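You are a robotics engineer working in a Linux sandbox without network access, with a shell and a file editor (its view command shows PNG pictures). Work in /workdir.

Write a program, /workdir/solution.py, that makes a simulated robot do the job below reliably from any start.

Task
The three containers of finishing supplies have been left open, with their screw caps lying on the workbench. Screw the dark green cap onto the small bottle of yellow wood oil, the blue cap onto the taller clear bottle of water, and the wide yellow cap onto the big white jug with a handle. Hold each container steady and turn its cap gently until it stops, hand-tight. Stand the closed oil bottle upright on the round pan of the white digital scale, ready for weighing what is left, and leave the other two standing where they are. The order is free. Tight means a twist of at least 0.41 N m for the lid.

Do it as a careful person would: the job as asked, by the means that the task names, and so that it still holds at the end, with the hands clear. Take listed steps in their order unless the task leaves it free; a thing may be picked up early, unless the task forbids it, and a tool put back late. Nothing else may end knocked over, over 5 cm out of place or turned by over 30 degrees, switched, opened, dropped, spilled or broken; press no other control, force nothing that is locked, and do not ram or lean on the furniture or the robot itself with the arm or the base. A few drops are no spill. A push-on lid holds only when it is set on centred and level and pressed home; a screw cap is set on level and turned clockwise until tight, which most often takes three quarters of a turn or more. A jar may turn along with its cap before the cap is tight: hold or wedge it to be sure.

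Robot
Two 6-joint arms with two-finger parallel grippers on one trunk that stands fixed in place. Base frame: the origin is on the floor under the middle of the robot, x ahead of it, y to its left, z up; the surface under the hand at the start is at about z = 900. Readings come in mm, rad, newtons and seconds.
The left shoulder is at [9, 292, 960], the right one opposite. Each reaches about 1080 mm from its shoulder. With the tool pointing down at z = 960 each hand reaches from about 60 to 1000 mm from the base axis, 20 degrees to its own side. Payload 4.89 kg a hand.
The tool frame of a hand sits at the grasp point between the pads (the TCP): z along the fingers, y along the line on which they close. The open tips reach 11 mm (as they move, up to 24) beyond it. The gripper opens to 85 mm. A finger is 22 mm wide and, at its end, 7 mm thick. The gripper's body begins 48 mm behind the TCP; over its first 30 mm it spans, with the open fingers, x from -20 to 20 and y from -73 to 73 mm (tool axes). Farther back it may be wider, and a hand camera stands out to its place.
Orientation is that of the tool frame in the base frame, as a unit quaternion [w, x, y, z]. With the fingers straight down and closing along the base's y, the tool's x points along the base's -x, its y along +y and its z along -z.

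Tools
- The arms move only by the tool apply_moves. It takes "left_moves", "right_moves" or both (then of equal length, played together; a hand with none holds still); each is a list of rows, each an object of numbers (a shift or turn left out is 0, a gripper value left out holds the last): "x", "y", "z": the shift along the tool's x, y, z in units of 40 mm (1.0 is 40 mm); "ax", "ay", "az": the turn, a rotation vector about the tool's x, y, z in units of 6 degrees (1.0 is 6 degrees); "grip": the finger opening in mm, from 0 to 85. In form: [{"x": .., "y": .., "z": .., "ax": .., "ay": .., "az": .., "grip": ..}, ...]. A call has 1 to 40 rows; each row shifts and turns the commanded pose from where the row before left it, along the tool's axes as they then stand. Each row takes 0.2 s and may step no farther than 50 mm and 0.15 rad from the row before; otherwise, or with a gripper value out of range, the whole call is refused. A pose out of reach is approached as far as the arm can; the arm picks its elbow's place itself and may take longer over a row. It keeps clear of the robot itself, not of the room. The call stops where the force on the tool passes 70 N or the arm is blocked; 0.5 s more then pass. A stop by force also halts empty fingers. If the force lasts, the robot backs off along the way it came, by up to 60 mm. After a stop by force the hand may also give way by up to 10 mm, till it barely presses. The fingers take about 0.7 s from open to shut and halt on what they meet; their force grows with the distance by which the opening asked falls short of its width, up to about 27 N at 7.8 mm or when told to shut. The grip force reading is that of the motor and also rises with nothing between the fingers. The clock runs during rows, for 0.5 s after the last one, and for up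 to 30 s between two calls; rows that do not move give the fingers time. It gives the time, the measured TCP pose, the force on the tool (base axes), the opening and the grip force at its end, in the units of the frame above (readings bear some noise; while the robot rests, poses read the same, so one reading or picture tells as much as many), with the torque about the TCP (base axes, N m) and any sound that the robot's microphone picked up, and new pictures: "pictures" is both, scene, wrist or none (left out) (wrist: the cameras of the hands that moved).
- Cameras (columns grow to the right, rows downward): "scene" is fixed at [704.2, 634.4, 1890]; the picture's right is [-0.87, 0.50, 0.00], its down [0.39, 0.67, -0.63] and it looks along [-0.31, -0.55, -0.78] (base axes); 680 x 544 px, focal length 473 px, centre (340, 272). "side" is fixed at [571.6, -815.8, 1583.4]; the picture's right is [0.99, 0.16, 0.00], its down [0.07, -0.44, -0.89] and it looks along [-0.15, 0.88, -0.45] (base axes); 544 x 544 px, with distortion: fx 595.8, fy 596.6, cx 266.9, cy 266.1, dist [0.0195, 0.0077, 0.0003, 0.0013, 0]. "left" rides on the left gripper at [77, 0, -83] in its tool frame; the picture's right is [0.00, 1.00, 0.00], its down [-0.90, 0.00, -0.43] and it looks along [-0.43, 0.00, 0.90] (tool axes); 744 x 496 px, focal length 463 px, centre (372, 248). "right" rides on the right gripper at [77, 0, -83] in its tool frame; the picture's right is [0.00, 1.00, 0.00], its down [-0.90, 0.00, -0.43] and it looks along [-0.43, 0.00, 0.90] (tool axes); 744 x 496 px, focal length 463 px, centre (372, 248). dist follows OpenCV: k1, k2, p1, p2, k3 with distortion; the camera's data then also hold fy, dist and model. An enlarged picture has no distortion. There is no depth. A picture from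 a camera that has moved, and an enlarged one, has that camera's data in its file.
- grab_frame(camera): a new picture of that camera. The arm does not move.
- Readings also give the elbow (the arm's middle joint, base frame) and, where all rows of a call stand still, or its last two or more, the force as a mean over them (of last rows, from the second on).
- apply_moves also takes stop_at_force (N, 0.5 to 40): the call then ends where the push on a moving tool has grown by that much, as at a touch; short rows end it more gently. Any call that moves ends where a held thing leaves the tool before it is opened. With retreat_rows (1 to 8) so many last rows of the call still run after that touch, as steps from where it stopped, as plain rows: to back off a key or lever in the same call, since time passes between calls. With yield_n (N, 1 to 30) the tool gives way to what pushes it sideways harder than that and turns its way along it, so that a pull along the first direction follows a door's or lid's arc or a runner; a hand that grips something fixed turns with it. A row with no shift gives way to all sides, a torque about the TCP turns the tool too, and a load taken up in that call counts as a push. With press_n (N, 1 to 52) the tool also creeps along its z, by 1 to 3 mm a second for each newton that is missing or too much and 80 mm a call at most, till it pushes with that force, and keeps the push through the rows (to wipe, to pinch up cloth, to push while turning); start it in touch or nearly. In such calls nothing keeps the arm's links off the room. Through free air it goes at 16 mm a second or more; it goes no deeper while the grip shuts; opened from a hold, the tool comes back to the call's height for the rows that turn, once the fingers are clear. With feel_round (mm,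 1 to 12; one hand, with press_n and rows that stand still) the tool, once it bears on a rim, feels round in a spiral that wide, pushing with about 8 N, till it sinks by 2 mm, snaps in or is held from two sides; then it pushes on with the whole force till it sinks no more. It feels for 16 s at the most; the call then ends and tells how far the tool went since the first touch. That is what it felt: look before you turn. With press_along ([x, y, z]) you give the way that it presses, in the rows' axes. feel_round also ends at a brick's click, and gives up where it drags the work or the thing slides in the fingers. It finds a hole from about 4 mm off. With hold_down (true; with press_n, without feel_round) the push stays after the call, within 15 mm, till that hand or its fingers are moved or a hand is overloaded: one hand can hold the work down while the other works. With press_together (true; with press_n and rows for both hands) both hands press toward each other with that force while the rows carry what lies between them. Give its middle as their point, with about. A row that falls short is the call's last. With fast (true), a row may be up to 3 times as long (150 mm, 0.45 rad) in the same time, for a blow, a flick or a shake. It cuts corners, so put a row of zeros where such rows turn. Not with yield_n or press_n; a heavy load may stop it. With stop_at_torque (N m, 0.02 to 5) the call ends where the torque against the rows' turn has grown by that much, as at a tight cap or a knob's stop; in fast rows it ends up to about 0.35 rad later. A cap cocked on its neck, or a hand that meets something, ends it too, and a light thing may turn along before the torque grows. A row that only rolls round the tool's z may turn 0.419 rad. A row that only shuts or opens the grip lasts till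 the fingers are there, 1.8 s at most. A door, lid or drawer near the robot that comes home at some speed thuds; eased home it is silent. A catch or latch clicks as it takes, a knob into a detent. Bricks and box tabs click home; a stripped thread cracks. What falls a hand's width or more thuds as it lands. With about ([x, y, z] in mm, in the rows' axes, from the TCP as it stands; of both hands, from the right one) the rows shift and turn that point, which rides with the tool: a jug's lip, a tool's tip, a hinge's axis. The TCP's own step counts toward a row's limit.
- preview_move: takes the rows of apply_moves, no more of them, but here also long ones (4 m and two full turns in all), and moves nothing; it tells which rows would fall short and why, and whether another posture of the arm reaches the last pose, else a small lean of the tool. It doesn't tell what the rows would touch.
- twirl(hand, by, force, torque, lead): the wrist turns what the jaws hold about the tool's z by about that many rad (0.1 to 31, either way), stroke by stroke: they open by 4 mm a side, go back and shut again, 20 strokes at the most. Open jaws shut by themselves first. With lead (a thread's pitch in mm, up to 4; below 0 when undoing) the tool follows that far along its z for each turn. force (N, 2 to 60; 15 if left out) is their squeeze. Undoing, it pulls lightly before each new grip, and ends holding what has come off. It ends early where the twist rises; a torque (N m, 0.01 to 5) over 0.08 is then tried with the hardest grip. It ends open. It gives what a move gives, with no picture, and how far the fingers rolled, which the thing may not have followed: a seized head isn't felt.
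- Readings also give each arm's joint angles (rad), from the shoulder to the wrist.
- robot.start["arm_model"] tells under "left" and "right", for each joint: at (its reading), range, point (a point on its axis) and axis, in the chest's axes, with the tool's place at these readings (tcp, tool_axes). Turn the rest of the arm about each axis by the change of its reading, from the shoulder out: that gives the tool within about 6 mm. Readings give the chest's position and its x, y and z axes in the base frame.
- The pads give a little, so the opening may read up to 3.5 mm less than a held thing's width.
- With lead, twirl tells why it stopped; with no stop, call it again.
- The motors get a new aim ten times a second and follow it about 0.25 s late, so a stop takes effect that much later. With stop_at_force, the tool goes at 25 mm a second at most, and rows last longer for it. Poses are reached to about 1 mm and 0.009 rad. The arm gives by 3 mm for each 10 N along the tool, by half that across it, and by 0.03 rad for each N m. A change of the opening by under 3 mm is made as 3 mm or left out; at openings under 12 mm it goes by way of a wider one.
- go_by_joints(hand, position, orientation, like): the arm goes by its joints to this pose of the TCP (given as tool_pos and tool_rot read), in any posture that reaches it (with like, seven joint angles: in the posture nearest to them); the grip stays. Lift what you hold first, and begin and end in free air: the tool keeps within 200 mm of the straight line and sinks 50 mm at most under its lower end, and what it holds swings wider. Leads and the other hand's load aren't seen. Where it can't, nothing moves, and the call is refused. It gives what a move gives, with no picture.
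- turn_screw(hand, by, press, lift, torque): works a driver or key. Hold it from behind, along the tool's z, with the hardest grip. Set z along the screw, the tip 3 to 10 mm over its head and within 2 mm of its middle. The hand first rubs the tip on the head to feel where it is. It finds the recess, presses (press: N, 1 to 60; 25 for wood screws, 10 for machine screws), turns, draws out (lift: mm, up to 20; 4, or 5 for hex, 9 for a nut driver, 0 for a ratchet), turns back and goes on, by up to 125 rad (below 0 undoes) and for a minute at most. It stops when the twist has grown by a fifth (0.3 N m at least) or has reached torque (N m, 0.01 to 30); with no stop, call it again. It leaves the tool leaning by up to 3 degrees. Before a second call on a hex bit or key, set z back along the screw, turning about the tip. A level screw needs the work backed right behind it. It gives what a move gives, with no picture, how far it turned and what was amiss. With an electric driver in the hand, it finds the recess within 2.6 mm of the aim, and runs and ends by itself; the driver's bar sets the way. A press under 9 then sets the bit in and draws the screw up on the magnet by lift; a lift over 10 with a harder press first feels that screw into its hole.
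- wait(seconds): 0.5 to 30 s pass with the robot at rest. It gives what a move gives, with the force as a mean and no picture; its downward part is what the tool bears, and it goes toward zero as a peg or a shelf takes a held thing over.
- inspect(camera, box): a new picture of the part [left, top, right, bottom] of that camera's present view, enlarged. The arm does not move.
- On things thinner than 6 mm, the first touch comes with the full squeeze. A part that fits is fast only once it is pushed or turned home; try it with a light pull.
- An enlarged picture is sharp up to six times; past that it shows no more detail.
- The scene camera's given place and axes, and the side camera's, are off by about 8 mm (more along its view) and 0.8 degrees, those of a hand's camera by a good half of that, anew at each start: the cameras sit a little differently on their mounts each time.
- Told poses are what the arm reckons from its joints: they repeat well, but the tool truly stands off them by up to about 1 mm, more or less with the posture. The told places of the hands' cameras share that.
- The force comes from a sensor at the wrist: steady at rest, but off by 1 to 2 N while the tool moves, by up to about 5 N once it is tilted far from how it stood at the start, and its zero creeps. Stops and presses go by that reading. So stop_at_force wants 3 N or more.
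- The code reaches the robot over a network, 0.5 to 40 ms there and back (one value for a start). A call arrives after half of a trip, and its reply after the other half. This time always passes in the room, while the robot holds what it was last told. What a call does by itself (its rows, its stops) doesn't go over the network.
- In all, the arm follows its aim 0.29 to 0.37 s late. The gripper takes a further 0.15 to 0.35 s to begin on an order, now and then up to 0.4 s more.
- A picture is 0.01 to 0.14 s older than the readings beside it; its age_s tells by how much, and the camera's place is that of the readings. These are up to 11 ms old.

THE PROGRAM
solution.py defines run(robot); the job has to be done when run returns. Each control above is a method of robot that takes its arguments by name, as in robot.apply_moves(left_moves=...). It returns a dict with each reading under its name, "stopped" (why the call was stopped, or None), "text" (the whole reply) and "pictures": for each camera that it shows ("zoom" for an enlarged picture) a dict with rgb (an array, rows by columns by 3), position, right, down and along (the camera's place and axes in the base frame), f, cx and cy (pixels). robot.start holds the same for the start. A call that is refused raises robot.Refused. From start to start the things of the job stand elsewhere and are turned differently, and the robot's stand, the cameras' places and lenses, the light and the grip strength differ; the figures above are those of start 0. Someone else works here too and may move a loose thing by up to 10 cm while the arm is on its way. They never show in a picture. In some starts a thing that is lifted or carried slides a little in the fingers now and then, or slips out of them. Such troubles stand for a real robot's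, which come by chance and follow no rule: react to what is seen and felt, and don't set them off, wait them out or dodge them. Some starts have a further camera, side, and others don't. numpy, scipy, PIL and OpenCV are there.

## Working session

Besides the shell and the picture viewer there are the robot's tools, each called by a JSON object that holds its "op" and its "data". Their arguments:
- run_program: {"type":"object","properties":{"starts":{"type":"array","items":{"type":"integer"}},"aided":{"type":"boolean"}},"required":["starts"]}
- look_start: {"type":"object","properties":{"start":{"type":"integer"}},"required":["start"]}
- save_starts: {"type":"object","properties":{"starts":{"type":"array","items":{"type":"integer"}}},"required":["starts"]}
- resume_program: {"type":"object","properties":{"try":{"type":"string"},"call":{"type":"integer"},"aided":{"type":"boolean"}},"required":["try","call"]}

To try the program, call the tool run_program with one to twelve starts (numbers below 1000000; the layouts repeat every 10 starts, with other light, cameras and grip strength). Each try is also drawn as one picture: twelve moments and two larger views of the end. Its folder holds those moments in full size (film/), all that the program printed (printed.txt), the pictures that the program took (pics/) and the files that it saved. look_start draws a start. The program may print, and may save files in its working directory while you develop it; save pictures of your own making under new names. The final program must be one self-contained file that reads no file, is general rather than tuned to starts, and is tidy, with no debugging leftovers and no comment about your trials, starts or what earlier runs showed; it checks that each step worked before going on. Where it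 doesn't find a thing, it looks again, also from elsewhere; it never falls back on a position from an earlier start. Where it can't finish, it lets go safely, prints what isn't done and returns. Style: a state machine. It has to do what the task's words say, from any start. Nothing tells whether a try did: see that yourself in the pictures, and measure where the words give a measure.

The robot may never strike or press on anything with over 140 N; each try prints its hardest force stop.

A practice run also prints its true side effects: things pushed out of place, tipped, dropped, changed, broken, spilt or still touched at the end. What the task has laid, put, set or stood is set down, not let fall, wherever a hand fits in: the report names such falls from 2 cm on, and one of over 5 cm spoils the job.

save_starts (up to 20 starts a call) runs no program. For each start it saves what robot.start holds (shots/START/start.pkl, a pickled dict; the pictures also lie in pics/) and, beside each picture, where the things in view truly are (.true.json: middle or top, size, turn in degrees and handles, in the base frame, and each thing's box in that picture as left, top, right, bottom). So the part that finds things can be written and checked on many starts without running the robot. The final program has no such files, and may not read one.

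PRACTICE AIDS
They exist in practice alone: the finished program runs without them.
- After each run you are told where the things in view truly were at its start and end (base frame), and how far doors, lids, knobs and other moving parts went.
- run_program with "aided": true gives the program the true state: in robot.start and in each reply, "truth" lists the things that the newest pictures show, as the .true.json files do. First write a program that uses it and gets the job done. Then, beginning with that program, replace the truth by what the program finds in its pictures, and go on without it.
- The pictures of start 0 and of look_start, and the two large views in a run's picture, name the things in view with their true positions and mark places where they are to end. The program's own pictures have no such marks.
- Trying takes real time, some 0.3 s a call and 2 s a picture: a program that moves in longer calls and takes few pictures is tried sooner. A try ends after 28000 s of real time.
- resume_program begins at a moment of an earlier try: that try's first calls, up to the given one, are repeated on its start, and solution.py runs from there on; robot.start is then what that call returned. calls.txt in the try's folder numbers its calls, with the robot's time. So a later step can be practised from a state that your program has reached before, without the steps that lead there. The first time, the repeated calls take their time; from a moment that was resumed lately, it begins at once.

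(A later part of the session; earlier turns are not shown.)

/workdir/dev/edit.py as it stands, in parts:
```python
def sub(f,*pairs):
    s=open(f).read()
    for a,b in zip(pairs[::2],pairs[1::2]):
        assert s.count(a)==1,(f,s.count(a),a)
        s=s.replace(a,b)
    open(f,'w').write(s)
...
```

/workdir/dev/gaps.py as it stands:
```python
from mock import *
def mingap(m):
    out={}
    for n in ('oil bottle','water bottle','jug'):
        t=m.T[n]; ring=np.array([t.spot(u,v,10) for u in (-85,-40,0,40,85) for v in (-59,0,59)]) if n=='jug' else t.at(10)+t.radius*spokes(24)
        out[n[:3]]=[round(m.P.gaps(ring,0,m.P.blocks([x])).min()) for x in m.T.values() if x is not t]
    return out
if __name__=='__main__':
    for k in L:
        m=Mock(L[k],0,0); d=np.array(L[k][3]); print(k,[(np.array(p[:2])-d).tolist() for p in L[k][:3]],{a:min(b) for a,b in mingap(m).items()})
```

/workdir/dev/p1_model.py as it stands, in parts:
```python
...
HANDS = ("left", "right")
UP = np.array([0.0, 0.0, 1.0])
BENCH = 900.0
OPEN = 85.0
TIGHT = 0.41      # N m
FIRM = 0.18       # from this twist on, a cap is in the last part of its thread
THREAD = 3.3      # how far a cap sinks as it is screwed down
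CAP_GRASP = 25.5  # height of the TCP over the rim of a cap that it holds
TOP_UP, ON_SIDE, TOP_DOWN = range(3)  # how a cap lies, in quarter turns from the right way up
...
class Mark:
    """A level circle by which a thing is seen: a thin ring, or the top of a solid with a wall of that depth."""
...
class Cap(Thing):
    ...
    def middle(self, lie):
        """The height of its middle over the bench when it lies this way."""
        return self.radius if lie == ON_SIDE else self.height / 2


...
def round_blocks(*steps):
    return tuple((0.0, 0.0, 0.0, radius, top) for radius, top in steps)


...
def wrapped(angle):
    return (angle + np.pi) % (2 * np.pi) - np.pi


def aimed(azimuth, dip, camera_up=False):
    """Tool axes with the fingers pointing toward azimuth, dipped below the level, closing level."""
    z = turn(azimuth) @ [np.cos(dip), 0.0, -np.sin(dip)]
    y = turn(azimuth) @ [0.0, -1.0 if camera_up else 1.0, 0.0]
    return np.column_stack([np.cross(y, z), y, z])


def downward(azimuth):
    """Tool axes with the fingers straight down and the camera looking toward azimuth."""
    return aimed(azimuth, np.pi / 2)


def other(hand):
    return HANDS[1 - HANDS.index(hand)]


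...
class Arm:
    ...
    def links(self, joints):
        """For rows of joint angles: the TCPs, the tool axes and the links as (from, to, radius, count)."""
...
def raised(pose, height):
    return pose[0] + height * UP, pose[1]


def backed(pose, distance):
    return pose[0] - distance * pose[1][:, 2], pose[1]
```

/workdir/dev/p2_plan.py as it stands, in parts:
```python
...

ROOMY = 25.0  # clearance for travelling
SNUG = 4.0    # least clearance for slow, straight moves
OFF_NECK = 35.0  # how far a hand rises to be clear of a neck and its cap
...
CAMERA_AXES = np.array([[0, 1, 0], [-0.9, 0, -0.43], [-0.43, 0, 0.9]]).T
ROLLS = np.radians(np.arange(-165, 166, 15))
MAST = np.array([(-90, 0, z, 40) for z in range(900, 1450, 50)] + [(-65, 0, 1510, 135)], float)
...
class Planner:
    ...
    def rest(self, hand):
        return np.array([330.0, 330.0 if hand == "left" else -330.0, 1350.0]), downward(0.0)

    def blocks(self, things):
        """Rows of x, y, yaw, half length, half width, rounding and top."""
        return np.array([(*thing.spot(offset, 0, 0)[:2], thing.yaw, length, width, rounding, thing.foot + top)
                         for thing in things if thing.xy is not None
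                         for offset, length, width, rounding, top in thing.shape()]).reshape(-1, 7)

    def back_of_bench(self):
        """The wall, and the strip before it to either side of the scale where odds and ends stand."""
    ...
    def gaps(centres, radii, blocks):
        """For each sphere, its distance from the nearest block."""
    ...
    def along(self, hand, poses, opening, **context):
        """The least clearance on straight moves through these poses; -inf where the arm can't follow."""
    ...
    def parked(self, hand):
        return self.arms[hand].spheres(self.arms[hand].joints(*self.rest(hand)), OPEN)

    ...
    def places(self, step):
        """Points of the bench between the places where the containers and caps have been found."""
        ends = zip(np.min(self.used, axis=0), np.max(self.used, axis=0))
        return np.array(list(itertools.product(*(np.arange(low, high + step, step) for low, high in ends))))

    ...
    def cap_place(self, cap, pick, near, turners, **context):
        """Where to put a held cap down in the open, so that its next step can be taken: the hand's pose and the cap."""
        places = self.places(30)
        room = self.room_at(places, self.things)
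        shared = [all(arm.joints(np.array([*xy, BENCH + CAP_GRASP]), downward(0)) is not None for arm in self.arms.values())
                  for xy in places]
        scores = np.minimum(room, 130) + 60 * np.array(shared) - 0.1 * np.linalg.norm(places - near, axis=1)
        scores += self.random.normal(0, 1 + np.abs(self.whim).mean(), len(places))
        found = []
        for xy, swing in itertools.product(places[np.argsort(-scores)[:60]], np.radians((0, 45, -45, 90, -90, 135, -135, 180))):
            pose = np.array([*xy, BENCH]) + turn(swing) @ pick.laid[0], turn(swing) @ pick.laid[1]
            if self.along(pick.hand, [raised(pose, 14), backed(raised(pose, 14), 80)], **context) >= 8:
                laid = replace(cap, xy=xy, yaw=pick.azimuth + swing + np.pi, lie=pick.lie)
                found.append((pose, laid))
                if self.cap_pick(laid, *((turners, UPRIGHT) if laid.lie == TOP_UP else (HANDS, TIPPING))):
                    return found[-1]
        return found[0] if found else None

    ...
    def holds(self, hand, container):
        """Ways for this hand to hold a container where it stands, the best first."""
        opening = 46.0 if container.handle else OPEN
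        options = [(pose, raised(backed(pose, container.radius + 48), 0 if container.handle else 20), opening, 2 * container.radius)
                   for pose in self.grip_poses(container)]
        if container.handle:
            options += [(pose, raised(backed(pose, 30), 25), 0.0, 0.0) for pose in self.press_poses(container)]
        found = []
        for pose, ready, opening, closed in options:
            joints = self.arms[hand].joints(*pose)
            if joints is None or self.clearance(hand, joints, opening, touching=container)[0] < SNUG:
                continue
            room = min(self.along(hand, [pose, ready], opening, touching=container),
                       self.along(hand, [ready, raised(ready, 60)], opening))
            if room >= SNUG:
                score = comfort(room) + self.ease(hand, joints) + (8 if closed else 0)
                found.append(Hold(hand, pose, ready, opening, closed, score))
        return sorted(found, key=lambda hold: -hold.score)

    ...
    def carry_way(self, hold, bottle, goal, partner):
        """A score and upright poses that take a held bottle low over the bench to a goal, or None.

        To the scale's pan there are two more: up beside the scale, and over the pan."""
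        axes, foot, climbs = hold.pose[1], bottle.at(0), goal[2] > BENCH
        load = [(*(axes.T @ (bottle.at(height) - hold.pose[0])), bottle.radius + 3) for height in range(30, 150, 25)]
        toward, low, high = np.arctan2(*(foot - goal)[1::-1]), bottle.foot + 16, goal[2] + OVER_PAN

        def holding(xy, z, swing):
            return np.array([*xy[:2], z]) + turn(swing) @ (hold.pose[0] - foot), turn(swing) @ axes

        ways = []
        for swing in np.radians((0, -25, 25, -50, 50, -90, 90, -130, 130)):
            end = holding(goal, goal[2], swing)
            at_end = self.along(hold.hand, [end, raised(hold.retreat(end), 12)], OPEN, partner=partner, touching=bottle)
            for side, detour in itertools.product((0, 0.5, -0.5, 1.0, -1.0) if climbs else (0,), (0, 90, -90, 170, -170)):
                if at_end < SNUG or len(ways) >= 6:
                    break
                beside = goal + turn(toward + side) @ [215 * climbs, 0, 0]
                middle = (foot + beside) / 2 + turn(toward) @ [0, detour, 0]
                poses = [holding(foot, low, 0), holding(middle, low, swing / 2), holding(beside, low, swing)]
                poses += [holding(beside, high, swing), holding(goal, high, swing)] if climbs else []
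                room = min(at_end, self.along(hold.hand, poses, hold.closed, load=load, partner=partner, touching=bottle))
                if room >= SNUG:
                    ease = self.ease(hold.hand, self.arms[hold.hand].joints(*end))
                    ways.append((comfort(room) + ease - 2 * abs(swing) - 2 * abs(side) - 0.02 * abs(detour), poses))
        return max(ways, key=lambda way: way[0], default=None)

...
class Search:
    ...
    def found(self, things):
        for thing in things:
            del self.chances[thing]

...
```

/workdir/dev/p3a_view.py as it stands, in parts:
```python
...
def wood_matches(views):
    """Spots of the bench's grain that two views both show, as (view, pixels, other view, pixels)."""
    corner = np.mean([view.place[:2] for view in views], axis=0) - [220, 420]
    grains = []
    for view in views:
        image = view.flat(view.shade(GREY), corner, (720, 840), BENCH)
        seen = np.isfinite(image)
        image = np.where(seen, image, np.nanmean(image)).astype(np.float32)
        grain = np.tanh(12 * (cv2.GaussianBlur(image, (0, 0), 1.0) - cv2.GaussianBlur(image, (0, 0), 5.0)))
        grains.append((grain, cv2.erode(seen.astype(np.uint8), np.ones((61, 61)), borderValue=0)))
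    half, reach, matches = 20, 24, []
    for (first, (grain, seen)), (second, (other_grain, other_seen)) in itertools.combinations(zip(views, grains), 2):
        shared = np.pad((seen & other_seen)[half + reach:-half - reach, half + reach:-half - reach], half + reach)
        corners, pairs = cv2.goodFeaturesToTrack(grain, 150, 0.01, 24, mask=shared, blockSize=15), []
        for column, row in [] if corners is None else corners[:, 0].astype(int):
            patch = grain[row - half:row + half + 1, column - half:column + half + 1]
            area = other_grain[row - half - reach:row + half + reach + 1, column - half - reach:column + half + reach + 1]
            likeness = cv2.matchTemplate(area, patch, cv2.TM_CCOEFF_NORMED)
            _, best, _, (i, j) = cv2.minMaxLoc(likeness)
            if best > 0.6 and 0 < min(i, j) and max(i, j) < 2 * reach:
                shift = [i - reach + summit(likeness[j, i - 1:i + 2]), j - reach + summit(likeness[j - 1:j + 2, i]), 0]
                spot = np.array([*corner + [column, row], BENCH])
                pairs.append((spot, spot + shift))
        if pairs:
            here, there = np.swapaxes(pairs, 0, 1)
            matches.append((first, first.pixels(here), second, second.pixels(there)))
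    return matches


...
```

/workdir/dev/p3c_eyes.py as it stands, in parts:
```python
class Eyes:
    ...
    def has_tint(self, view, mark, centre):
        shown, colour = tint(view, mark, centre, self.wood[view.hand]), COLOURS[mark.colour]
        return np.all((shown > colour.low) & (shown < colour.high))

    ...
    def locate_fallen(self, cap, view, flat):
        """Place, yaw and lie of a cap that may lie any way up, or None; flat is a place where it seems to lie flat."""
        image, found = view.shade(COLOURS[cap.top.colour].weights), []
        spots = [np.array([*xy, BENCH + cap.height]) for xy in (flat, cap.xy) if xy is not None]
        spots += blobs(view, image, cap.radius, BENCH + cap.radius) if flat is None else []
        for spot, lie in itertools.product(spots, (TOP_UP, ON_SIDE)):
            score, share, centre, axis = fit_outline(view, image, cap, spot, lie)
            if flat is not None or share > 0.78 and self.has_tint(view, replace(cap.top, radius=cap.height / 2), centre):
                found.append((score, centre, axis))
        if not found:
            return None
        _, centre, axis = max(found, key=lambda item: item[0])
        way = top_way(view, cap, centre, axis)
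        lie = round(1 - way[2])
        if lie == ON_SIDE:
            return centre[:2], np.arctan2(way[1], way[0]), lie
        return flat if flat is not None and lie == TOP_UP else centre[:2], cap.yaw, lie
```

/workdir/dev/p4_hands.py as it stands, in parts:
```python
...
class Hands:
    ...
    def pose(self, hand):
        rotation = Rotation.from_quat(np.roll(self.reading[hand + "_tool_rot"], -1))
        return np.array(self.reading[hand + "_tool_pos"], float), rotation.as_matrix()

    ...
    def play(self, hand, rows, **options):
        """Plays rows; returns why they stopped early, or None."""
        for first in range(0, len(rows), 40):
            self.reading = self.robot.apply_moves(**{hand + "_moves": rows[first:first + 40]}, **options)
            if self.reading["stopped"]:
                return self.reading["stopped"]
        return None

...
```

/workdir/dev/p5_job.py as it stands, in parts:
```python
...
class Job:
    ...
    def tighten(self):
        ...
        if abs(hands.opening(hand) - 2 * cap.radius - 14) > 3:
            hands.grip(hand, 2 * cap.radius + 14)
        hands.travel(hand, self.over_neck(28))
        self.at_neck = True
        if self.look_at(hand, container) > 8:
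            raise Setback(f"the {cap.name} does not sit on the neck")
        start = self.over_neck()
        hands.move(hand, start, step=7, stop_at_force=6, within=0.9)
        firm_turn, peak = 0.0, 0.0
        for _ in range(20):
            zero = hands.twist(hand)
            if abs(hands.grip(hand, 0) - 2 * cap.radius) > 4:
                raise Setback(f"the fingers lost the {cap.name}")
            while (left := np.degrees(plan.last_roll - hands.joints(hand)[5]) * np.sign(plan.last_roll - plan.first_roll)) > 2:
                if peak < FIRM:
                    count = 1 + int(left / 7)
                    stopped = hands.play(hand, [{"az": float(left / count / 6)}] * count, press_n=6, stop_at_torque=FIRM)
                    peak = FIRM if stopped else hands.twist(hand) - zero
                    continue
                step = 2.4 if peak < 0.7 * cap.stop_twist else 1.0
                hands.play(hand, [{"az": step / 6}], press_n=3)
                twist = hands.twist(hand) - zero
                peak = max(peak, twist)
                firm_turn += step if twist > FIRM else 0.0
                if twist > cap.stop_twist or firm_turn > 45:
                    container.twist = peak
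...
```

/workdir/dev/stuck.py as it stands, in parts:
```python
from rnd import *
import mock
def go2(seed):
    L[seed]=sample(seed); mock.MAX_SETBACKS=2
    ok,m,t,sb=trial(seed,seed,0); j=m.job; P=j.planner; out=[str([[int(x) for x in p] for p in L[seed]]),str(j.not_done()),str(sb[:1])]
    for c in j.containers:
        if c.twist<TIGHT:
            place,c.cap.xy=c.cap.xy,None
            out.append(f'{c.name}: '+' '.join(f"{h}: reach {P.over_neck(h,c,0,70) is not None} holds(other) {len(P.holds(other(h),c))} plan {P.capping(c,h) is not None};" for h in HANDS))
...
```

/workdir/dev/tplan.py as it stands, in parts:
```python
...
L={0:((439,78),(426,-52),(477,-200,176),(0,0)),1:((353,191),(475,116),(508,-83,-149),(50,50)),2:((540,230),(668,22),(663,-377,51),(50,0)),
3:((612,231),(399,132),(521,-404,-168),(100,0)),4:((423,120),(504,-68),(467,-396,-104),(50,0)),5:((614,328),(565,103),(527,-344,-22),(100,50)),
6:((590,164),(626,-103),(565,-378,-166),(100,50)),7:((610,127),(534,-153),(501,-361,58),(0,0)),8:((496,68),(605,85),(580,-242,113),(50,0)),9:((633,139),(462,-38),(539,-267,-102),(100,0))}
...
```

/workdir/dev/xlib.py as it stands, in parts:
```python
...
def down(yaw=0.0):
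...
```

```bash
cd /workdir/dev; for f in p1_model.py p2_plan.py p3a_view.py p3b_find.py p3c_eyes.py p4_hands.py p5_job.py; do awk -v f=$f '{ if (length($0)>120) print f":"NR": "$0 }' $f; done; cat edit.py
```

```text
p1_model.py:107:     green = Cap("dark green cap", 17, 16, round_blocks((17, 16)), Mark("green", 16.6, 15.5, 15.5), depth=9.5, stop_twist=0.58)
p1_model.py:109:     yellow = Cap("yellow cap", 24, 22, round_blocks((24, 22)), Mark("yellow", 22.8, 20.5, 20.5), depth=16, stop_twist=0.92)
p2_plan.py:46:     """How a hand takes a cap. Its poses are given from the bench under the cap, as it is taken and as it is laid down."""
p2_plan.py:206:         return 30 * slack + joints @ self.whim - np.abs(joints - self.arms[hand].joints(*self.rest(hand))) @ [2, 1, 1, 2, 1, 1]
p2_plan.py:215:         return self.gaps(np.insert(places, 2, BENCH + 10, axis=1), 0, np.vstack([self.blocks(things), self.back_of_bench()]))
p2_plan.py:234:         shared = [all(arm.joints(np.array([*xy, BENCH + CAP_GRASP]), downward(0)) is not None for arm in self.arms.values())
p2_plan.py:239:         for xy, swing in itertools.product(places[np.argsort(-scores)[:60]], np.radians((0, 45, -45, 90, -90, 135, -135, 180))):
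p2_plan.py:257:             axes, laid_axes = (aimed(azimuth, np.pi / 2 - lean + swing, camera_up) for swing in (0, tipping * np.pi / 2))
p2_plan.py:261:             taken, laid = (cap.middle(cap.lie) * UP + axes @ pinch, axes), (cap.middle(lie) * UP + laid_axes @ pinch, laid_axes)
p2_plan.py:263:             room = self.along(hand, [pose, backed(pose, 80)], 2 * cap.radius + 18, touching=cap, partner=self.parked(other(hand)))
p2_plan.py:293:         options = [(pose, raised(backed(pose, container.radius + 48), 0 if container.handle else 20), opening, 2 * container.radius)
p2_plan.py:312:         joints = next((q for q in (self.arms[hand].joints(position, downward(a)) for a in (0, 1)) if q is not None), None)
p2_plan.py:347:         stations = ((-25, 95), (-25, 130), (0, 170)) if load else ((0, 95), (20, 130), (60, 170), (120, 220), (170, 290))
p2_plan.py:380:             for side, detour in itertools.product((0, 0.5, -0.5, 1.0, -1.0) if climbs else (0,), (0, 90, -90, 170, -170)):
p2_plan.py:387:                 room = min(at_end, self.along(hold.hand, poses, hold.closed, load=load, partner=partner, touching=bottle))
p2_plan.py:397:             watching = [hold for hold in self.holds(hand, bottle) if hold.pose[1][2, 0] > 0 and hold.pose[1][2, 2] < -0.4]
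p2_plan.py:413:         scores = np.minimum(room, 150) - 0.15 * np.linalg.norm(places - bottle.xy, axis=1) - 0.2 * np.abs(places[:, 1] - 100)
p2_plan.py:437:         for hand, x, y, azimuth in itertools.product(HANDS, (330, 420, 520, 590, 650), (130, 230, 330, 410), (0, -60, 60)):
p3a_view.py:73:             area = other_grain[row - half - reach:row + half + reach + 1, column - half - reach:column + half + reach + 1]
p3b_find.py:84:     """Like refine, but by sharp edges, which show even in shadow or glare. An open neck adds the foot of its far wall."""
p3b_find.py:115:     """Fits a cap's outline, flat or on its side; returns a score, the share that stands out, its centre and its axis."""
p3c_eyes.py:63:             expected = thing.xy is not None and np.linalg.norm(centre[:2] - thing.xy) < 10 and abs(wrapped(yaw - thing.yaw)) < 0.2
p3c_eyes.py:76:             if flat is not None or share > 0.78 and self.has_tint(view, replace(cap.top, radius=cap.height / 2), centre):
p5_job.py:54:         lines = [f"Not done: the {c.cap.name} is not tight on the {c.name}." for c in self.containers if c.twist < TIGHT]
p5_job.py:67:         shift = np.inf if thing.xy is None else np.linalg.norm(found[0] - thing.xy) + 60 * abs(wrapped(found[1] - thing.yaw))
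p5_job.py:123:         """Brings a hand to the container's side, anew if that is moved meanwhile; the watcher looks, or else that hand."""
p5_job.py:371:             while (left := np.degrees(plan.last_roll - hands.joints(hand)[5]) * np.sign(plan.last_roll - plan.first_roll)) > 2:
p5_job.py:374:                     stopped = hands.play(hand, [{"az": float(left / count / 6)}] * count, press_n=6, stop_at_torque=FIRM)
p5_job.py:421:         """Knowing from the touch of the bench where the bottle's foot is, lifts it over the pan and lowers it onto that."""
def sub(f,*pairs):
    s=open(f).read()
    for a,b in zip(pairs[::2],pairs[1::2]):
        assert s.count(a)==1,(f,s.count(a),a)
        s=s.replace(a,b)
    open(f,'w').write(s)
def between(f,a,b,new):
    s=open(f).read(); i=s.index(a); j=s.index(b,i) if b else len(s)
    open(f,'w').write(s[:i]+new+s[j:])
```

```bash
cd /workdir/dev; export OMP_NUM_THREADS=1 OPENBLAS_NUM_THREADS=1; cat rnd.py | head -50; timeout 500 python stuck.py "[3012,3009,3007,3026]" 2>&1 | cut -c1-260
```

```text
from gaps import *
def sample(seed):
    rng=np.random.default_rng(seed)
    while True:
        d=np.array([(0,0),(50,0),(50,0),(50,50),(100,0),(100,50),(0,50)][rng.integers(7)])
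        if seed>=3000: d=np.array([50*rng.integers(-1,4),50*rng.integers(-2,3)])
        o=rng.uniform((300,50),(620,300))+d; w=rng.uniform((290,-170),(630,150))+d; j=rng.uniform((400,-430),(620,-110))+d
        lay=tuple(o.round()),tuple(w.round()),(*j.round(),round(rng.uniform(-180,180))),tuple(d)
        if seed>=2000 and max(o[0],w[0],j[0])>685: continue
        g=mingap(Mock(lay,0,0))
        if min(min(v) for v in g.values())>=25 and min(g['oil'][0],g['oil'][1],g['wat'][1])>=40: return lay
def go(seed):
    L[seed]=sample(seed); return one((seed,seed,0)),[[int(x) for x in p] for p in L[seed]]
if __name__=='__main__':
    from multiprocessing import Pool
    seeds=eval(sys.argv[1]); R=[]
    with Pool(2) as pool:
        for (ok,least,n,line,notes),lay in pool.imap(go,seeds):
            R.append(ok)
            if len(sys.argv)>2 or not ok or least<-1 or n: print(line[:330],lay,flush=True)
            if len(sys.argv)>2: print('     ',' | '.join(notes))
    print(sum(R),'of',len(R))
3012 [[252, 45], [492, -62], [428, -425, 104], [-50, -100]]
   ['Not done: the yellow cap is not tight on the jug.']
   ['Setback in choose: no way to go on; the scale is not found']
   jug: left: reach False holds(other) 81 plan False; right: reach False holds(other) 51 plan False;
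      cap at [ 250.57070231 -299.60304199] picks [('left', True, True), ('right', False, True)]
3009 [[330, 157], [358, -213], [354, -450, 56], [-50, -50]]
   ['Not done: the yellow cap is not tight on the jug.']
   ['Setback in choose: no way to go on; the scale is not found']
   jug: left: reach False holds(other) 36 plan False; right: reach False holds(other) 43 plan False;
      cap at [ 250.2515376  -250.22522783] picks [('left', True, True), ('right', True, True)]
3007 [[353, 73], [372, -68], [545, -491, 122], [-50, -100]]
   ['Not done: the yellow cap is not tight on the jug.']
   ['Setback in choose: no way to go on; the scale is not found']
   jug: left: reach False holds(other) 76 plan False; right: reach False holds(other) 48 plan False;
      cap at [ 250.34493639 -299.86270208] picks [('left', True, True), ('right', False, True)]
3026 [[638, 83], [570, -223], [625, -529, 47], [100, -100]]
   ['Not done: the yellow cap is not tight on the jug.']
   ['Setback in choose: no way to go on; the scale is not found']
   jug: left: reach False holds(other) 36 plan False; right: reach False holds(other) 0 plan False;
      cap at [ 400.38768072 -300.17113173] picks [('left', True, True), ('right', True, True)]
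```

```bash
cd /workdir/dev; export OMP_NUM_THREADS=1 OPENBLAS_NUM_THREADS=1; sed -n 1,60p mock.py | cut -c1-220
```

```text
"""Kinematic stand-in for the robot: tests the job's planning on layouts with moved things."""
import os,pickle,time,sys,copy,io,contextlib
exec(''.join(open(f).read() for f in 'p1_model.py p2_plan.py p3a_view.py p3b_find.py p3c_eyes.py p4_hands.py p5_job.py'.split()))
src=open('tplan.py').read(); exec(src[src.index('L={'):src.index('start=pickle')]); exec(src[src.index('def desc'):src.index("if __name__")])
START=pickle.load(open('../shots/0/start.pkl','rb'))
class Mock:
    class Refused(Exception): pass
    def __init__(s,layout,seed,moves):
        s.rng=np.random.default_rng(seed); s.start=dict(START); s.r=dict(START); s.calls=s.rows=s.pics=0; s.least=(99,''); s.notes=[]
        oil,water,jug,scale=make_things(); o,w,j,d=layout; d=np.array(d,float)
        oil.xy=np.array(o,float);water.xy=np.array(w,float);jug.xy=np.array(j[:2],float);jug.yaw=np.radians(j[2])
        scale.xy=d+[781,292]; oil.cap.xy=d+[330,270];water.cap.xy=d+[300,50];jug.cap.xy=d+[300,-200]; s.d=d
        s.T={t.name:t for t in (oil,water,jug,scale,oil.cap,water.cap,jug.cap)}; s.P=Planner(START,list(s.T.values()),scale)
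        s.pose={h:(np.array(START[h+'_tool_pos']),Rotation.from_quat(np.roll(START[h+'_tool_rot'],-1)).as_matrix()) for h in HANDS}
        s.q={h:s.P.arms[h].joints(*s.pose[h]) for h in HANDS}
        s.tomove=list(s.rng.choice([n for n in s.T if n!='scale'],moves,replace=False)); s.job=None
    def shove(s,t):
        others=[x for x in s.T.values() if x is not t]
        for _ in range(200):
            a=s.rng.uniform(0,7); xy=t.xy+s.rng.uniform(40,100)*np.array([np.cos(a),np.sin(a)]); new=replace(t,xy=xy,yaw=t.yaw+s.rng.uniform(-.3,.3)*(t.name=='jug'))
            ring=np.array([new.spot(u,v,10) for u in (-85,0,85) for v in (-59,0,59)]) if t.name=='jug' else new.at(10)+t.radius*spokes(12)
            if s.P.gaps(ring,0,s.P.blocks(others)).min()<15 or ring[:,0].min()<200+s.d[0] or ring[:,0].max()>720+s.d[0] or ring[:,1].min()<-495+s.d[1]: continue
            if min(s.P.gaps(*s.P.arms[h].spheres(s.q[h],85),s.P.blocks([new])).min() for h in HANDS)<20: continue
            t.xy,t.yaw=new.xy,new.yaw; s.notes.append(f'moved {t.name} to {xy.round()} {np.degrees(t.yaw):.0f}'); return
    def apply_moves(s,left_moves=None,right_moves=None,**o):
        h='left' if left_moves else 'right'; s.calls+=1; stopped=None; job=s.job
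        for row in left_moves or right_moves:
            s.rows+=1; d=40*np.array([row.get(k,0) for k in 'xyz']); a=np.radians(6*np.array([row.get(k,0) for k in ('ax','ay','az')]))
            if np.linalg.norm(d)>50 or np.linalg.norm(a)>0.15 and not (abs(a[2])<0.419 and np.linalg.norm(a[:2])+np.linalg.norm(d)==0): raise s.Refused('row too long')
            p,R=s.pose[h]; new=(p+R@d,R@Rotation.from_rotvec(a).as_matrix())
            lo,hi=Arm.LOW,Arm.HIGH; Arm.LOW,Arm.HIGH=lo-.06,hi+.06; q=s.P.arms[h].joints(*new); Arm.LOW,Arm.HIGH=lo,hi
            if q is None: stopped='out of reach'; break
            s.pose[h],s.q[h]=new,q
            if 'grip' in row: s.r[h+'_grip_width']=row['grip']
            c=job.container
            for n in list(s.tomove):
                t=s.T[n]
                if c is not None and n in (c.name,c.cap.name) and t.xy is not None and job.hold is None and np.linalg.norm(new[0]-t.at(t.height))<s.rng.uniform(100,300): s.tomove.remove(n); s.shove(t)
            near=[t for t in s.T.values() if t.xy is not None and c is not None and t.name in (c.name,c.cap.name)]
            near=min(near,key=lambda t:np.linalg.norm(t.at(t.height/2)-new[0]),default=None)
            if job.hold is not None and c is job.oil and job.lifted and job.hold.hand==h: near=s.T['oil bottle']
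            room=s.P.clearance(h,q,s.r[h+'_grip_width'],partner=s.P.arms[other(h)].spheres(s.q[other(h)],s.r[other(h)+'_grip_width']),touching=near)[0]
            if room<s.least[0]: s.least=(room,[f.f_code.co_name for f in frames()][2:6])
        s.r.update({h+'_tool_pos':s.pose[h][0].copy(),h+'_tool_rot':np.roll(Rotation.from_matrix(s.pose[h][1]).as_quat(),1),h+'_joint angles':np.insert(s.q[h],2,0),'stopped':stopped})
        if o.get('hold_down'): s.r[h+'_wrist_force']=[0,0,22]
        elif 'grip' not in row: s.r[h+'_wrist_force']=[0,0,0]
        return dict(s.r)
def frames():
    f=sys._getframe(2)
    while f: yield f; f=f.f_back
class Eyes:
    def __init__(s,hands): s.h=hands; s.m=hands.robot
    def view(s,hand): s.m.pics+=1; return hand,s.h.pose(hand)
    def calibrate(s,*a): pass
    def confirm(s,thing,view): return None
    def locate_fallen(s,thing,view,flat):
        t=s.m.T[thing.name]; r=s.locate(thing,view,t.lie==ON_SIDE)
        return r and (r[0],t.yaw if t.lie==ON_SIDE and s.m.rng.random()<.5 or abs(wrapped(t.yaw-thing.yaw))<1.5 and t.lie==ON_SIDE else r[1],t.lie)
    def locate(s,thing,view,lying=False):
        if (getattr(s.m.T[thing.name],'lie',0)==ON_SIDE)!=lying: return None
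```

View /workdir/start0/pics/000_scene.png

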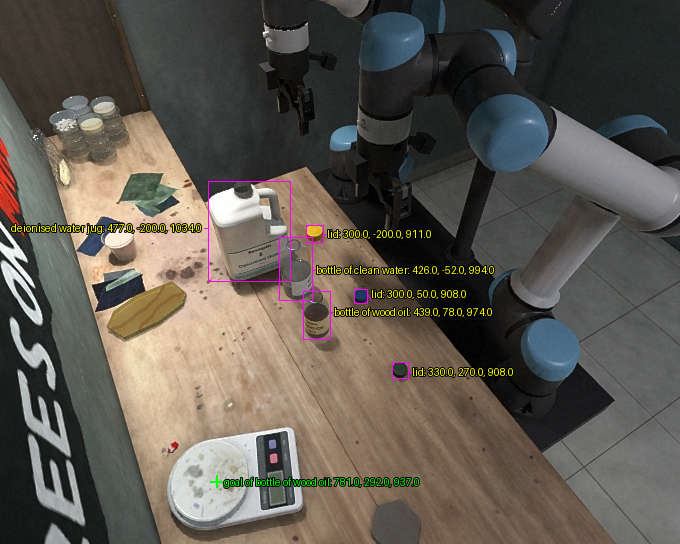

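```bash
cd /workdir/dev; export OMP_NUM_THREADS=1 OPENBLAS_NUM_THREADS=1; python - <<'E'
src=open('tplan.py').read(); exec(src[src.index('L={'):src.index('start=pickle')])
for k,v in L.items(): print(k,v)
E
sed -n 60,120p mock.py | cut -c1-240
```

```text
0 ((439, 78), (426, -52), (477, -200, 176), (0, 0))
1 ((353, 191), (475, 116), (508, -83, -149), (50, 50))
2 ((540, 230), (668, 22), (663, -377, 51), (50, 0))
3 ((612, 231), (399, 132), (521, -404, -168), (100, 0))
4 ((423, 120), (504, -68), (467, -396, -104), (50, 0))
5 ((614, 328), (565, 103), (527, -344, -22), (100, 50))
6 ((590, 164), (626, -103), (565, -378, -166), (100, 50))
7 ((610, 127), (534, -153), (501, -361, 58), (0, 0))
8 ((496, 68), (605, 85), (580, -242, 113), (50, 0))
9 ((633, 139), (462, -38), (539, -267, -102), (100, 0))
        if (getattr(s.m.T[thing.name],'lie',0)==ON_SIDE)!=lying: return None
        t=s.m.T[thing.name]; pose=view[1]
        if t.xy is None or abs(t.foot-thing.foot)>1: return None
        ray=t.at(thing.mark().height)-pose[0]-pose[1]@CAMERA; r,d,z=ray@pose[1]@CAMERA_AXES; m=thing.mark().radius*.7
        if z<0 or (abs(r)+m)/z>.8 or (m-d)/z>.53 or (d+m)/z>(.53 if (abs(r)+m)/z<.32 else .22) or np.hypot(*ray[:2])/-ray[2]>(1.1 if z>200 else 1.7): return None
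        line=np.linspace(t.at(thing.mark().height),pose[0]+pose[1]@CAMERA,30)
        if s.m.P.gaps(line,0,s.m.P.blocks([x for x in s.m.T.values() if x is not t and x.name!='scale'])).min()<0: return None
        return t.xy+s.m.rng.normal(0,.4,2),(t.yaw+s.m.rng.normal(0,.02)) if t.name=='jug' else thing.yaw+wrapped(2*(t.yaw-thing.yaw))/2 if lying else thing.yaw
class Hands(Hands):
    def lower(s,hand,distance): s.toward(hand,raised(s.pose(hand),-distance+{25:20,34:10,15:1,30:14}.get(distance,11))); return True
    def grip(s,hand,opening):
        job=s.robot.job; names=[f.f_code.co_name for f in frames()]; T=s.robot.T
        if opening==0 and 'take_hold' in names: opening=job.hold.closed
        elif opening==0 and 'ready_hold' not in names:
            c=T[job.container.cap.name]; opening=2*c.radius
            if 'fetch_cap' in names: s.robot.axis=s.pose(hand)[1].T@turn(c.yaw)@[np.sin(c.lie*np.pi/2),0,np.cos(c.lie*np.pi/2)]; c.xy=None
        elif 'put_cap_down' in names and job.cap_held:
            c=T[job.container.cap.name]; p,R=s.pose(hand); c.xy=(p+R@np.array(s.load[hand][0][:3]))[:2]; a=R@s.robot.axis
            c.lie=int(round(np.arccos(np.clip(a[2],-1,1))/(np.pi/2))); c.yaw=np.arctan2(a[1],a[0]); s.robot.notes.append('cap put at %s lie %d'%(c.xy.round(),c.lie))
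        elif 'leave_bottle' in names: T['oil bottle'].xy,T['oil bottle'].foot=job.oil.xy.copy(),job.oil.foot
        return super().grip(hand,opening)
MOCK=[0]; FALL=int(os.environ.get('FALL',0))
class Job(Job):
    def tighten(s):
        h,p=s.capping.hand,s.capping; s.robot.notes.append(f"{s.container.name[:3]}:{h[0]}{abs(np.degrees(p.first_roll-p.last_roll)):.0f} {desc(p.hold)}")
        s.hands.move(h,s.over_neck()); n=12; s.hands.play(h,[{'az':abs(np.degrees(p.last_roll-p.first_roll))/6/n}]*n); s.container.twist=.6; return s.let_go
    def stand_bottle(s):
        s.robot.notes.append('carry '+desc(s.hold)+f' to {s.goal.round()}'); return super().stand_bottle()
def trial(layout,seed,moves):
    m=Mock(L[layout],seed,moves); m.job=job=Job(m); MOCK[0]=m
    if FALL:
        c=job.containers[seed%3].cap; c.fallen=True; t=m.T[c.name]; t.xy=m.T[m.rng.choice(['oil bottle','water bottle','jug'])].xy; m.shove(t); m.shove(t); t.lie=int(m.rng.integers(1,3)); t.yaw=m.rng.uniform(0,7); m.notes.append(f'moved: fe
    t=time.process_time(); out=io.StringIO()
    with contextlib.redirect_stdout(out): job.run()
    return not job.not_done(),m,time.process_time()-t,[l for l in out.getvalue().splitlines() if l.startswith('Setback')]
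def one(a):
    ok,m,t,sb=trial(*a); short={}
    for l in sb: short[l[11:]]=short.get(l[11:],0)+1
    return ok,m.least[0],len(sb),f"{a} {'ok' if ok else 'FAIL'} cpu {t:.0f} calls {m.calls} rows {m.rows} pics {m.pics} least {m.least[0]:.0f} {m.least[1] if m.least[0]<0 else ''} {short or ''}",m.notes
if __name__=='__main__':
    from multiprocessing import Pool
    moves,n0,n1=map(int,sys.argv[1:4]); R=[]
    with Pool(2) as pool:
        for ok,least,n,line,notes in pool.imap(one,[(i%10,i,moves) for i in range(n0,n1)]):
            R.append(ok)
            if len(sys.argv)>4 or not ok or least<-3 or n>2: print(line); print('      ',' | '.join(notes if len(sys.argv)>4 else [x for x in notes if x[:5] in('moved','cap p')]),flush=True)
    print(sum(R),'of',len(R))
```

```bash
cd /workdir/dev; mkdir -p bak && cp p*.py bak/ && python - <<'E'
from edit import *
sub('p1_model.py',
'''    green = Cap("dark green cap", 17, 16, round_blocks((17, 16)), Mark("green", 16.6, 15.5, 15.5), depth=9.5, stop_twist=0.58)
    blue = Cap("blue cap", 17, 16, round_blocks((17, 16)), Mark("blue", 16.6, 15.5, 15.5), depth=9.5, stop_twist=0.58)
    yellow = Cap("yellow cap", 24, 22, round_blocks((24, 22)), Mark("yellow", 22.8, 20.5, 20.5), depth=16, stop_twist=0.92)
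''',
'''    green, blue = (Cap(name, 17, 16, round_blocks((17, 16)), Mark(colour, 16.6, 15.5, 15.5), depth=9.5, stop_twist=0.58)
                   for name, colour in (("dark green cap", "green"), ("blue cap", "blue")))
    yellow = Cap("yellow cap", 24, 22, round_blocks((24, 22)), Mark("yellow", 22.8, 20.5, 20.5),
                 depth=16, stop_twist=0.92)
''',
'''TIGHT = 0.41      # N m
''','''TIGHT = 0.41      # the least twist of a tight cap (N m)
''')
sub('p2_plan.py',
'''"""How a hand takes a cap. Its poses are given from the bench under the cap, as it is taken and as it is laid down."""''',
'''"""How a hand takes a cap: its poses as it takes it and lays it down, given from the bench under the cap."""''',
'''        return 30 * slack + joints @ self.whim - np.abs(joints - self.arms[hand].joints(*self.rest(hand))) @ [2, 1, 1, 2, 1, 1]
''','''        strain = np.abs(joints - self.arms[hand].joints(*self.rest(hand))) @ [2, 1, 1, 2, 1, 1]
        return 30 * slack + joints @ self.whim - strain
''',
'''        return self.gaps(np.insert(places, 2, BENCH + 10, axis=1), 0, np.vstack([self.blocks(things), self.back_of_bench()]))
''','''        blocks = np.vstack([self.blocks(things), self.back_of_bench()])
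        return self.gaps(np.insert(places, 2, BENCH + 10, axis=1), 0, blocks)
''',
'''        shared = [all(arm.joints(np.array([*xy, BENCH + CAP_GRASP]), downward(0)) is not None for arm in self.arms.values())
                  for xy in places]
''','''        shared = [all(arm.joints(point, downward(0)) is not None for arm in self.arms.values())
                  for point in np.insert(places, 2, BENCH + CAP_GRASP, axis=1)]
''',
'''        found = []
        for xy, swing in itertools.product(places[np.argsort(-scores)[:60]], np.radians((0, 45, -45, 90, -90, 135, -135, 180))):
''','''        found, swings = [], np.radians((0, 45, -45, 90, -90, 135, -135, 180))
        for xy, swing in itertools.product(places[np.argsort(-scores)[:60]], swings):
''',
'''            axes, laid_axes = (aimed(azimuth, np.pi / 2 - lean + swing, camera_up) for swing in (0, tipping * np.pi / 2))
''','''            axes = aimed(azimuth, np.pi / 2 - lean, camera_up)
            laid_axes = aimed(azimuth, np.pi - lean, camera_up) if tipping else axes
''',
'''            taken, laid = (cap.middle(cap.lie) * UP + axes @ pinch, axes), (cap.middle(lie) * UP + laid_axes @ pinch, laid_axes)
''','''            taken = cap.middle(cap.lie) * UP + axes @ pinch, axes
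            laid = cap.middle(lie) * UP + laid_axes @ pinch, laid_axes
''',
'''            room = self.along(hand, [pose, backed(pose, 80)], 2 * cap.radius + 18, touching=cap, partner=self.parked(other(hand)))
''','''            room = self.along(hand, [pose, backed(pose, 80)], 2 * cap.radius + 18,
                              touching=cap, partner=self.parked(other(hand)))
''',
'''        opening = 46.0 if container.handle else OPEN
        options = [(pose, raised(backed(pose, container.radius + 48), 0 if container.handle else 20), opening, 2 * container.radius)
''','''        opening, rise = (46.0, 0) if container.handle else (OPEN, 20)
        options = [(pose, raised(backed(pose, container.radius + 48), rise), opening, 2 * container.radius)
''',
'''        joints = next((q for q in (self.arms[hand].joints(position, downward(a)) for a in (0, 1)) if q is not None), None)
        if joints is None:
            return None
        return position, self.arms[hand].links([*joints[:5], roll])[1][0]
''','''        for azimuth in (0, 1):
            joints = self.arms[hand].joints(position, downward(azimuth))
            if joints is not None:
                return position, self.arms[hand].links([*joints[:5], roll])[1][0]
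        return None
''',
'''        stations = ((-25, 95), (-25, 130), (0, 170)) if load else ((0, 95), (20, 130), (60, 170), (120, 220), (170, 290))
''','''        stations = STATIONS_PAST_CAP if load else STATIONS
''',
'''ROLLS = np''','''STATIONS = (0, 95), (20, 130), (60, 170), (120, 220), (170, 290)  # how far behind and above a thing to look from
STATIONS_PAST_CAP = (-25, 95), (-25, 130), (0, 170)
ROLLS = np''',
'''        ways = []
        for swing in''','''        ways, sides = [], (0, 0.5, -0.5, 1.0, -1.0) if climbs else (0,)
        for swing in''',
'''itertools.product((0, 0.5, -0.5, 1.0, -1.0) if climbs else (0,), (0, 90''','''itertools.product(sides, (0, 90''',
'''                room = min(at_end, self.along(hold.hand, poses, hold.closed, load=load, partner=partner, touching=bottle))
''','''                on_way = self.along(hold.hand, poses, hold.closed, load=load, partner=partner, touching=bottle)
                room = min(at_end, on_way)
''',
'''            watching = [hold for hold in self.holds(hand, bottle) if hold.pose[1][2, 0] > 0 and hold.pose[1][2, 2] < -0.4]
''','''            watching = [hold for hold in self.holds(hand, bottle)
                        if hold.pose[1][2, 0] > 0 and hold.pose[1][2, 2] < -0.4]
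''',
'''        scores = np.minimum(room, 150) - 0.15 * np.linalg.norm(places - bottle.xy, axis=1) - 0.2 * np.abs(places[:, 1] - 100)
''','''        distances = np.linalg.norm(places - bottle.xy, axis=1)
        scores = np.minimum(room, 150) - 0.15 * distances - 0.2 * np.abs(places[:, 1] - 100)
''',
'''        for hand, x, y, azimuth in itertools.product(HANDS, (330, 420, 520, 590, 650), (130, 230, 330, 410), (0, -60, 60)):
''','''        for hand, x, y, azimuth in itertools.product(
                HANDS, (330, 420, 520, 590, 650), (130, 230, 330, 410), (0, -60, 60)):
''',
'''ROOMY = 25.0  # clearance for travelling
SNUG = 4.0    # least''','''ROOMY = 25.0     # clearance for travelling
SNUG = 4.0       # least''')
sub('p3a_view.py',
'''    half, reach, matches = 20, 24, []
''','''    half, reach, matches = 20, 24, []
    wide = half + reach
''',
'''np.pad((seen & other_seen)[half + reach:-half - reach, half + reach:-half - reach], half + reach)''','''np.pad((seen & other_seen)[wide:-wide, wide:-wide], wide)''',
'''other_grain[row - half - reach:row + half + reach + 1, column - half - reach:column + half + reach + 1]''','''other_grain[row - wide:row + wide + 1, column - wide:column + wide + 1]''')
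sub('p3b_find.py',
'''"""Like refine, but by sharp edges, which show even in shadow or glare. An open neck adds the foot of its far wall."""''',
'''"""Like refine, but by sharp edges, which show even in shadow or glare; an open neck adds its far wall's foot."""''',
'''"""Fits a cap's outline, flat or on its side; returns a score, the share that stands out, its centre and its axis."""''',
'''"""Fits a cap's outline, flat or on its side; returns a score, the share that stands out, the centre and axis."""''')
sub('p3c_eyes.py',
'''            expected = thing.xy is not None and np.linalg.norm(centre[:2] - thing.xy) < 10 and abs(wrapped(yaw - thing.yaw)) < 0.2
''','''            expected = (thing.xy is not None and np.linalg.norm(centre[:2] - thing.xy) < 10
                        and abs(wrapped(yaw - thing.yaw)) < 0.2)
''',
'''        for spot, lie in itertools.product(spots, (TOP_UP, ON_SIDE)):
''','''        core = replace(cap.top, radius=cap.height / 2)
        for spot, lie in itertools.product(spots, (TOP_UP, ON_SIDE)):
''',
'''self.has_tint(view, replace(cap.top, radius=cap.height / 2), centre)''','''self.has_tint(view, core, centre)''',
'''        lie = round(1 - way[2])
''','''        lie = (TOP_UP, ON_SIDE, TOP_DOWN)[round(1 - way[2])]
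''')
sub('p5_job.py',
'''        lines = [f"Not done: the {c.cap.name} is not tight on the {c.name}." for c in self.containers if c.twist < TIGHT]
''','''        lines = [f"Not done: the {container.cap.name} is not tight on the {container.name}."
                 for container in self.containers if container.twist < TIGHT]
''',
'''        shift = np.inf if thing.xy is None else np.linalg.norm(found[0] - thing.xy) + 60 * abs(wrapped(found[1] - thing.yaw))
        thing.xy, thing.yaw = found[:2]
        return shift
''','''        old_xy, old_yaw = thing.xy, thing.yaw
        thing.xy, thing.yaw = found[:2]
        return np.inf if old_xy is None else np.linalg.norm(thing.xy - old_xy) + 60 * abs(wrapped(thing.yaw - old_yaw))
''',
'''"""Brings a hand to the container's side, anew if that is moved meanwhile; the watcher looks, or else that hand."""''',
'''"""Brings a hand to the container's side, anew if that is moved; the watcher looks on, or else that hand."""''',
'''        firm_turn, peak = 0.0, 0.0
''','''        firm_turn, peak, sense = 0.0, 0.0, np.sign(plan.last_roll - plan.first_roll)
''',
'''(left := np.degrees(plan.last_roll - hands.joints(hand)[5]) * np.sign(plan.last_roll - plan.first_roll)) > 2''','''(to_go := sense * np.degrees(plan.last_roll - hands.joints(hand)[5])) > 2''',
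'''                    count = 1 + int(left / 7)
                    stopped = hands.play(hand, [{"az": float(left / count / 6)}] * count, press_n=6, stop_at_torque=FIRM)
''','''                    count = 1 + int(to_go / 7)
                    rows = [{"az": float(to_go / count / 6)}] * count
                    stopped = hands.play(hand, rows, press_n=6, stop_at_torque=FIRM)
''',
'''"""Knowing from the touch of the bench where the bottle's foot is, lifts it over the pan and lowers it onto that."""''',
'''"""The touch of the bench has told where the bottle's foot is: lifts it over the pan and lowers it onto that."""''')
for f in 'p1_model.py p2_plan.py p3a_view.py p3b_find.py p3c_eyes.py p4_hands.py p5_job.py'.split():
    s=open(f).read().strip('\n')+'\n'
    open(f,'w').write(s if f.startswith('p1') else '\n\n'+s)
E
./build.sh; awk '{ if (length($0)>120) print NR": "$0 }' ../solution.py; grep -n -B3 -A2 '^# -----' ../solution.py | grep -c '^[0-9]*-$'; cat -s ../solution.py | wc -l; python - <<'E'
import re
s=open('/workdir/solution.py').read(); print('triple blanks',len(re.findall(r'\n{4,}',s)))
E
```

```text
1702 ../solution.py
21
1652
triple blanks 0
```

```bash
cd /workdir/dev; export OMP_NUM_THREADS=1 OPENBLAS_NUM_THREADS=1; (time timeout 550 python mock.py 0 0 10) 2>&1 | cut -c1-250 | tail -8; (FALL=1 timeout 300 python mock.py 0 0 10) 2>&1 | cut -c1-250 | tail -6
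```

```text
10 of 10

real	1m38.413s
user	2m59.686s
sys	0m8.022s
(8, 8, 0) FAIL cpu 48 calls 1070 rows 4556 pics 281 least 12  {'choose: no way to go on; the scale is not found': 16}
       moved yellow cap to [ 673. -208.] 0 | moved yellow cap to [ 716. -286.] 0 | moved: fell, lie 1
9 of 10
```

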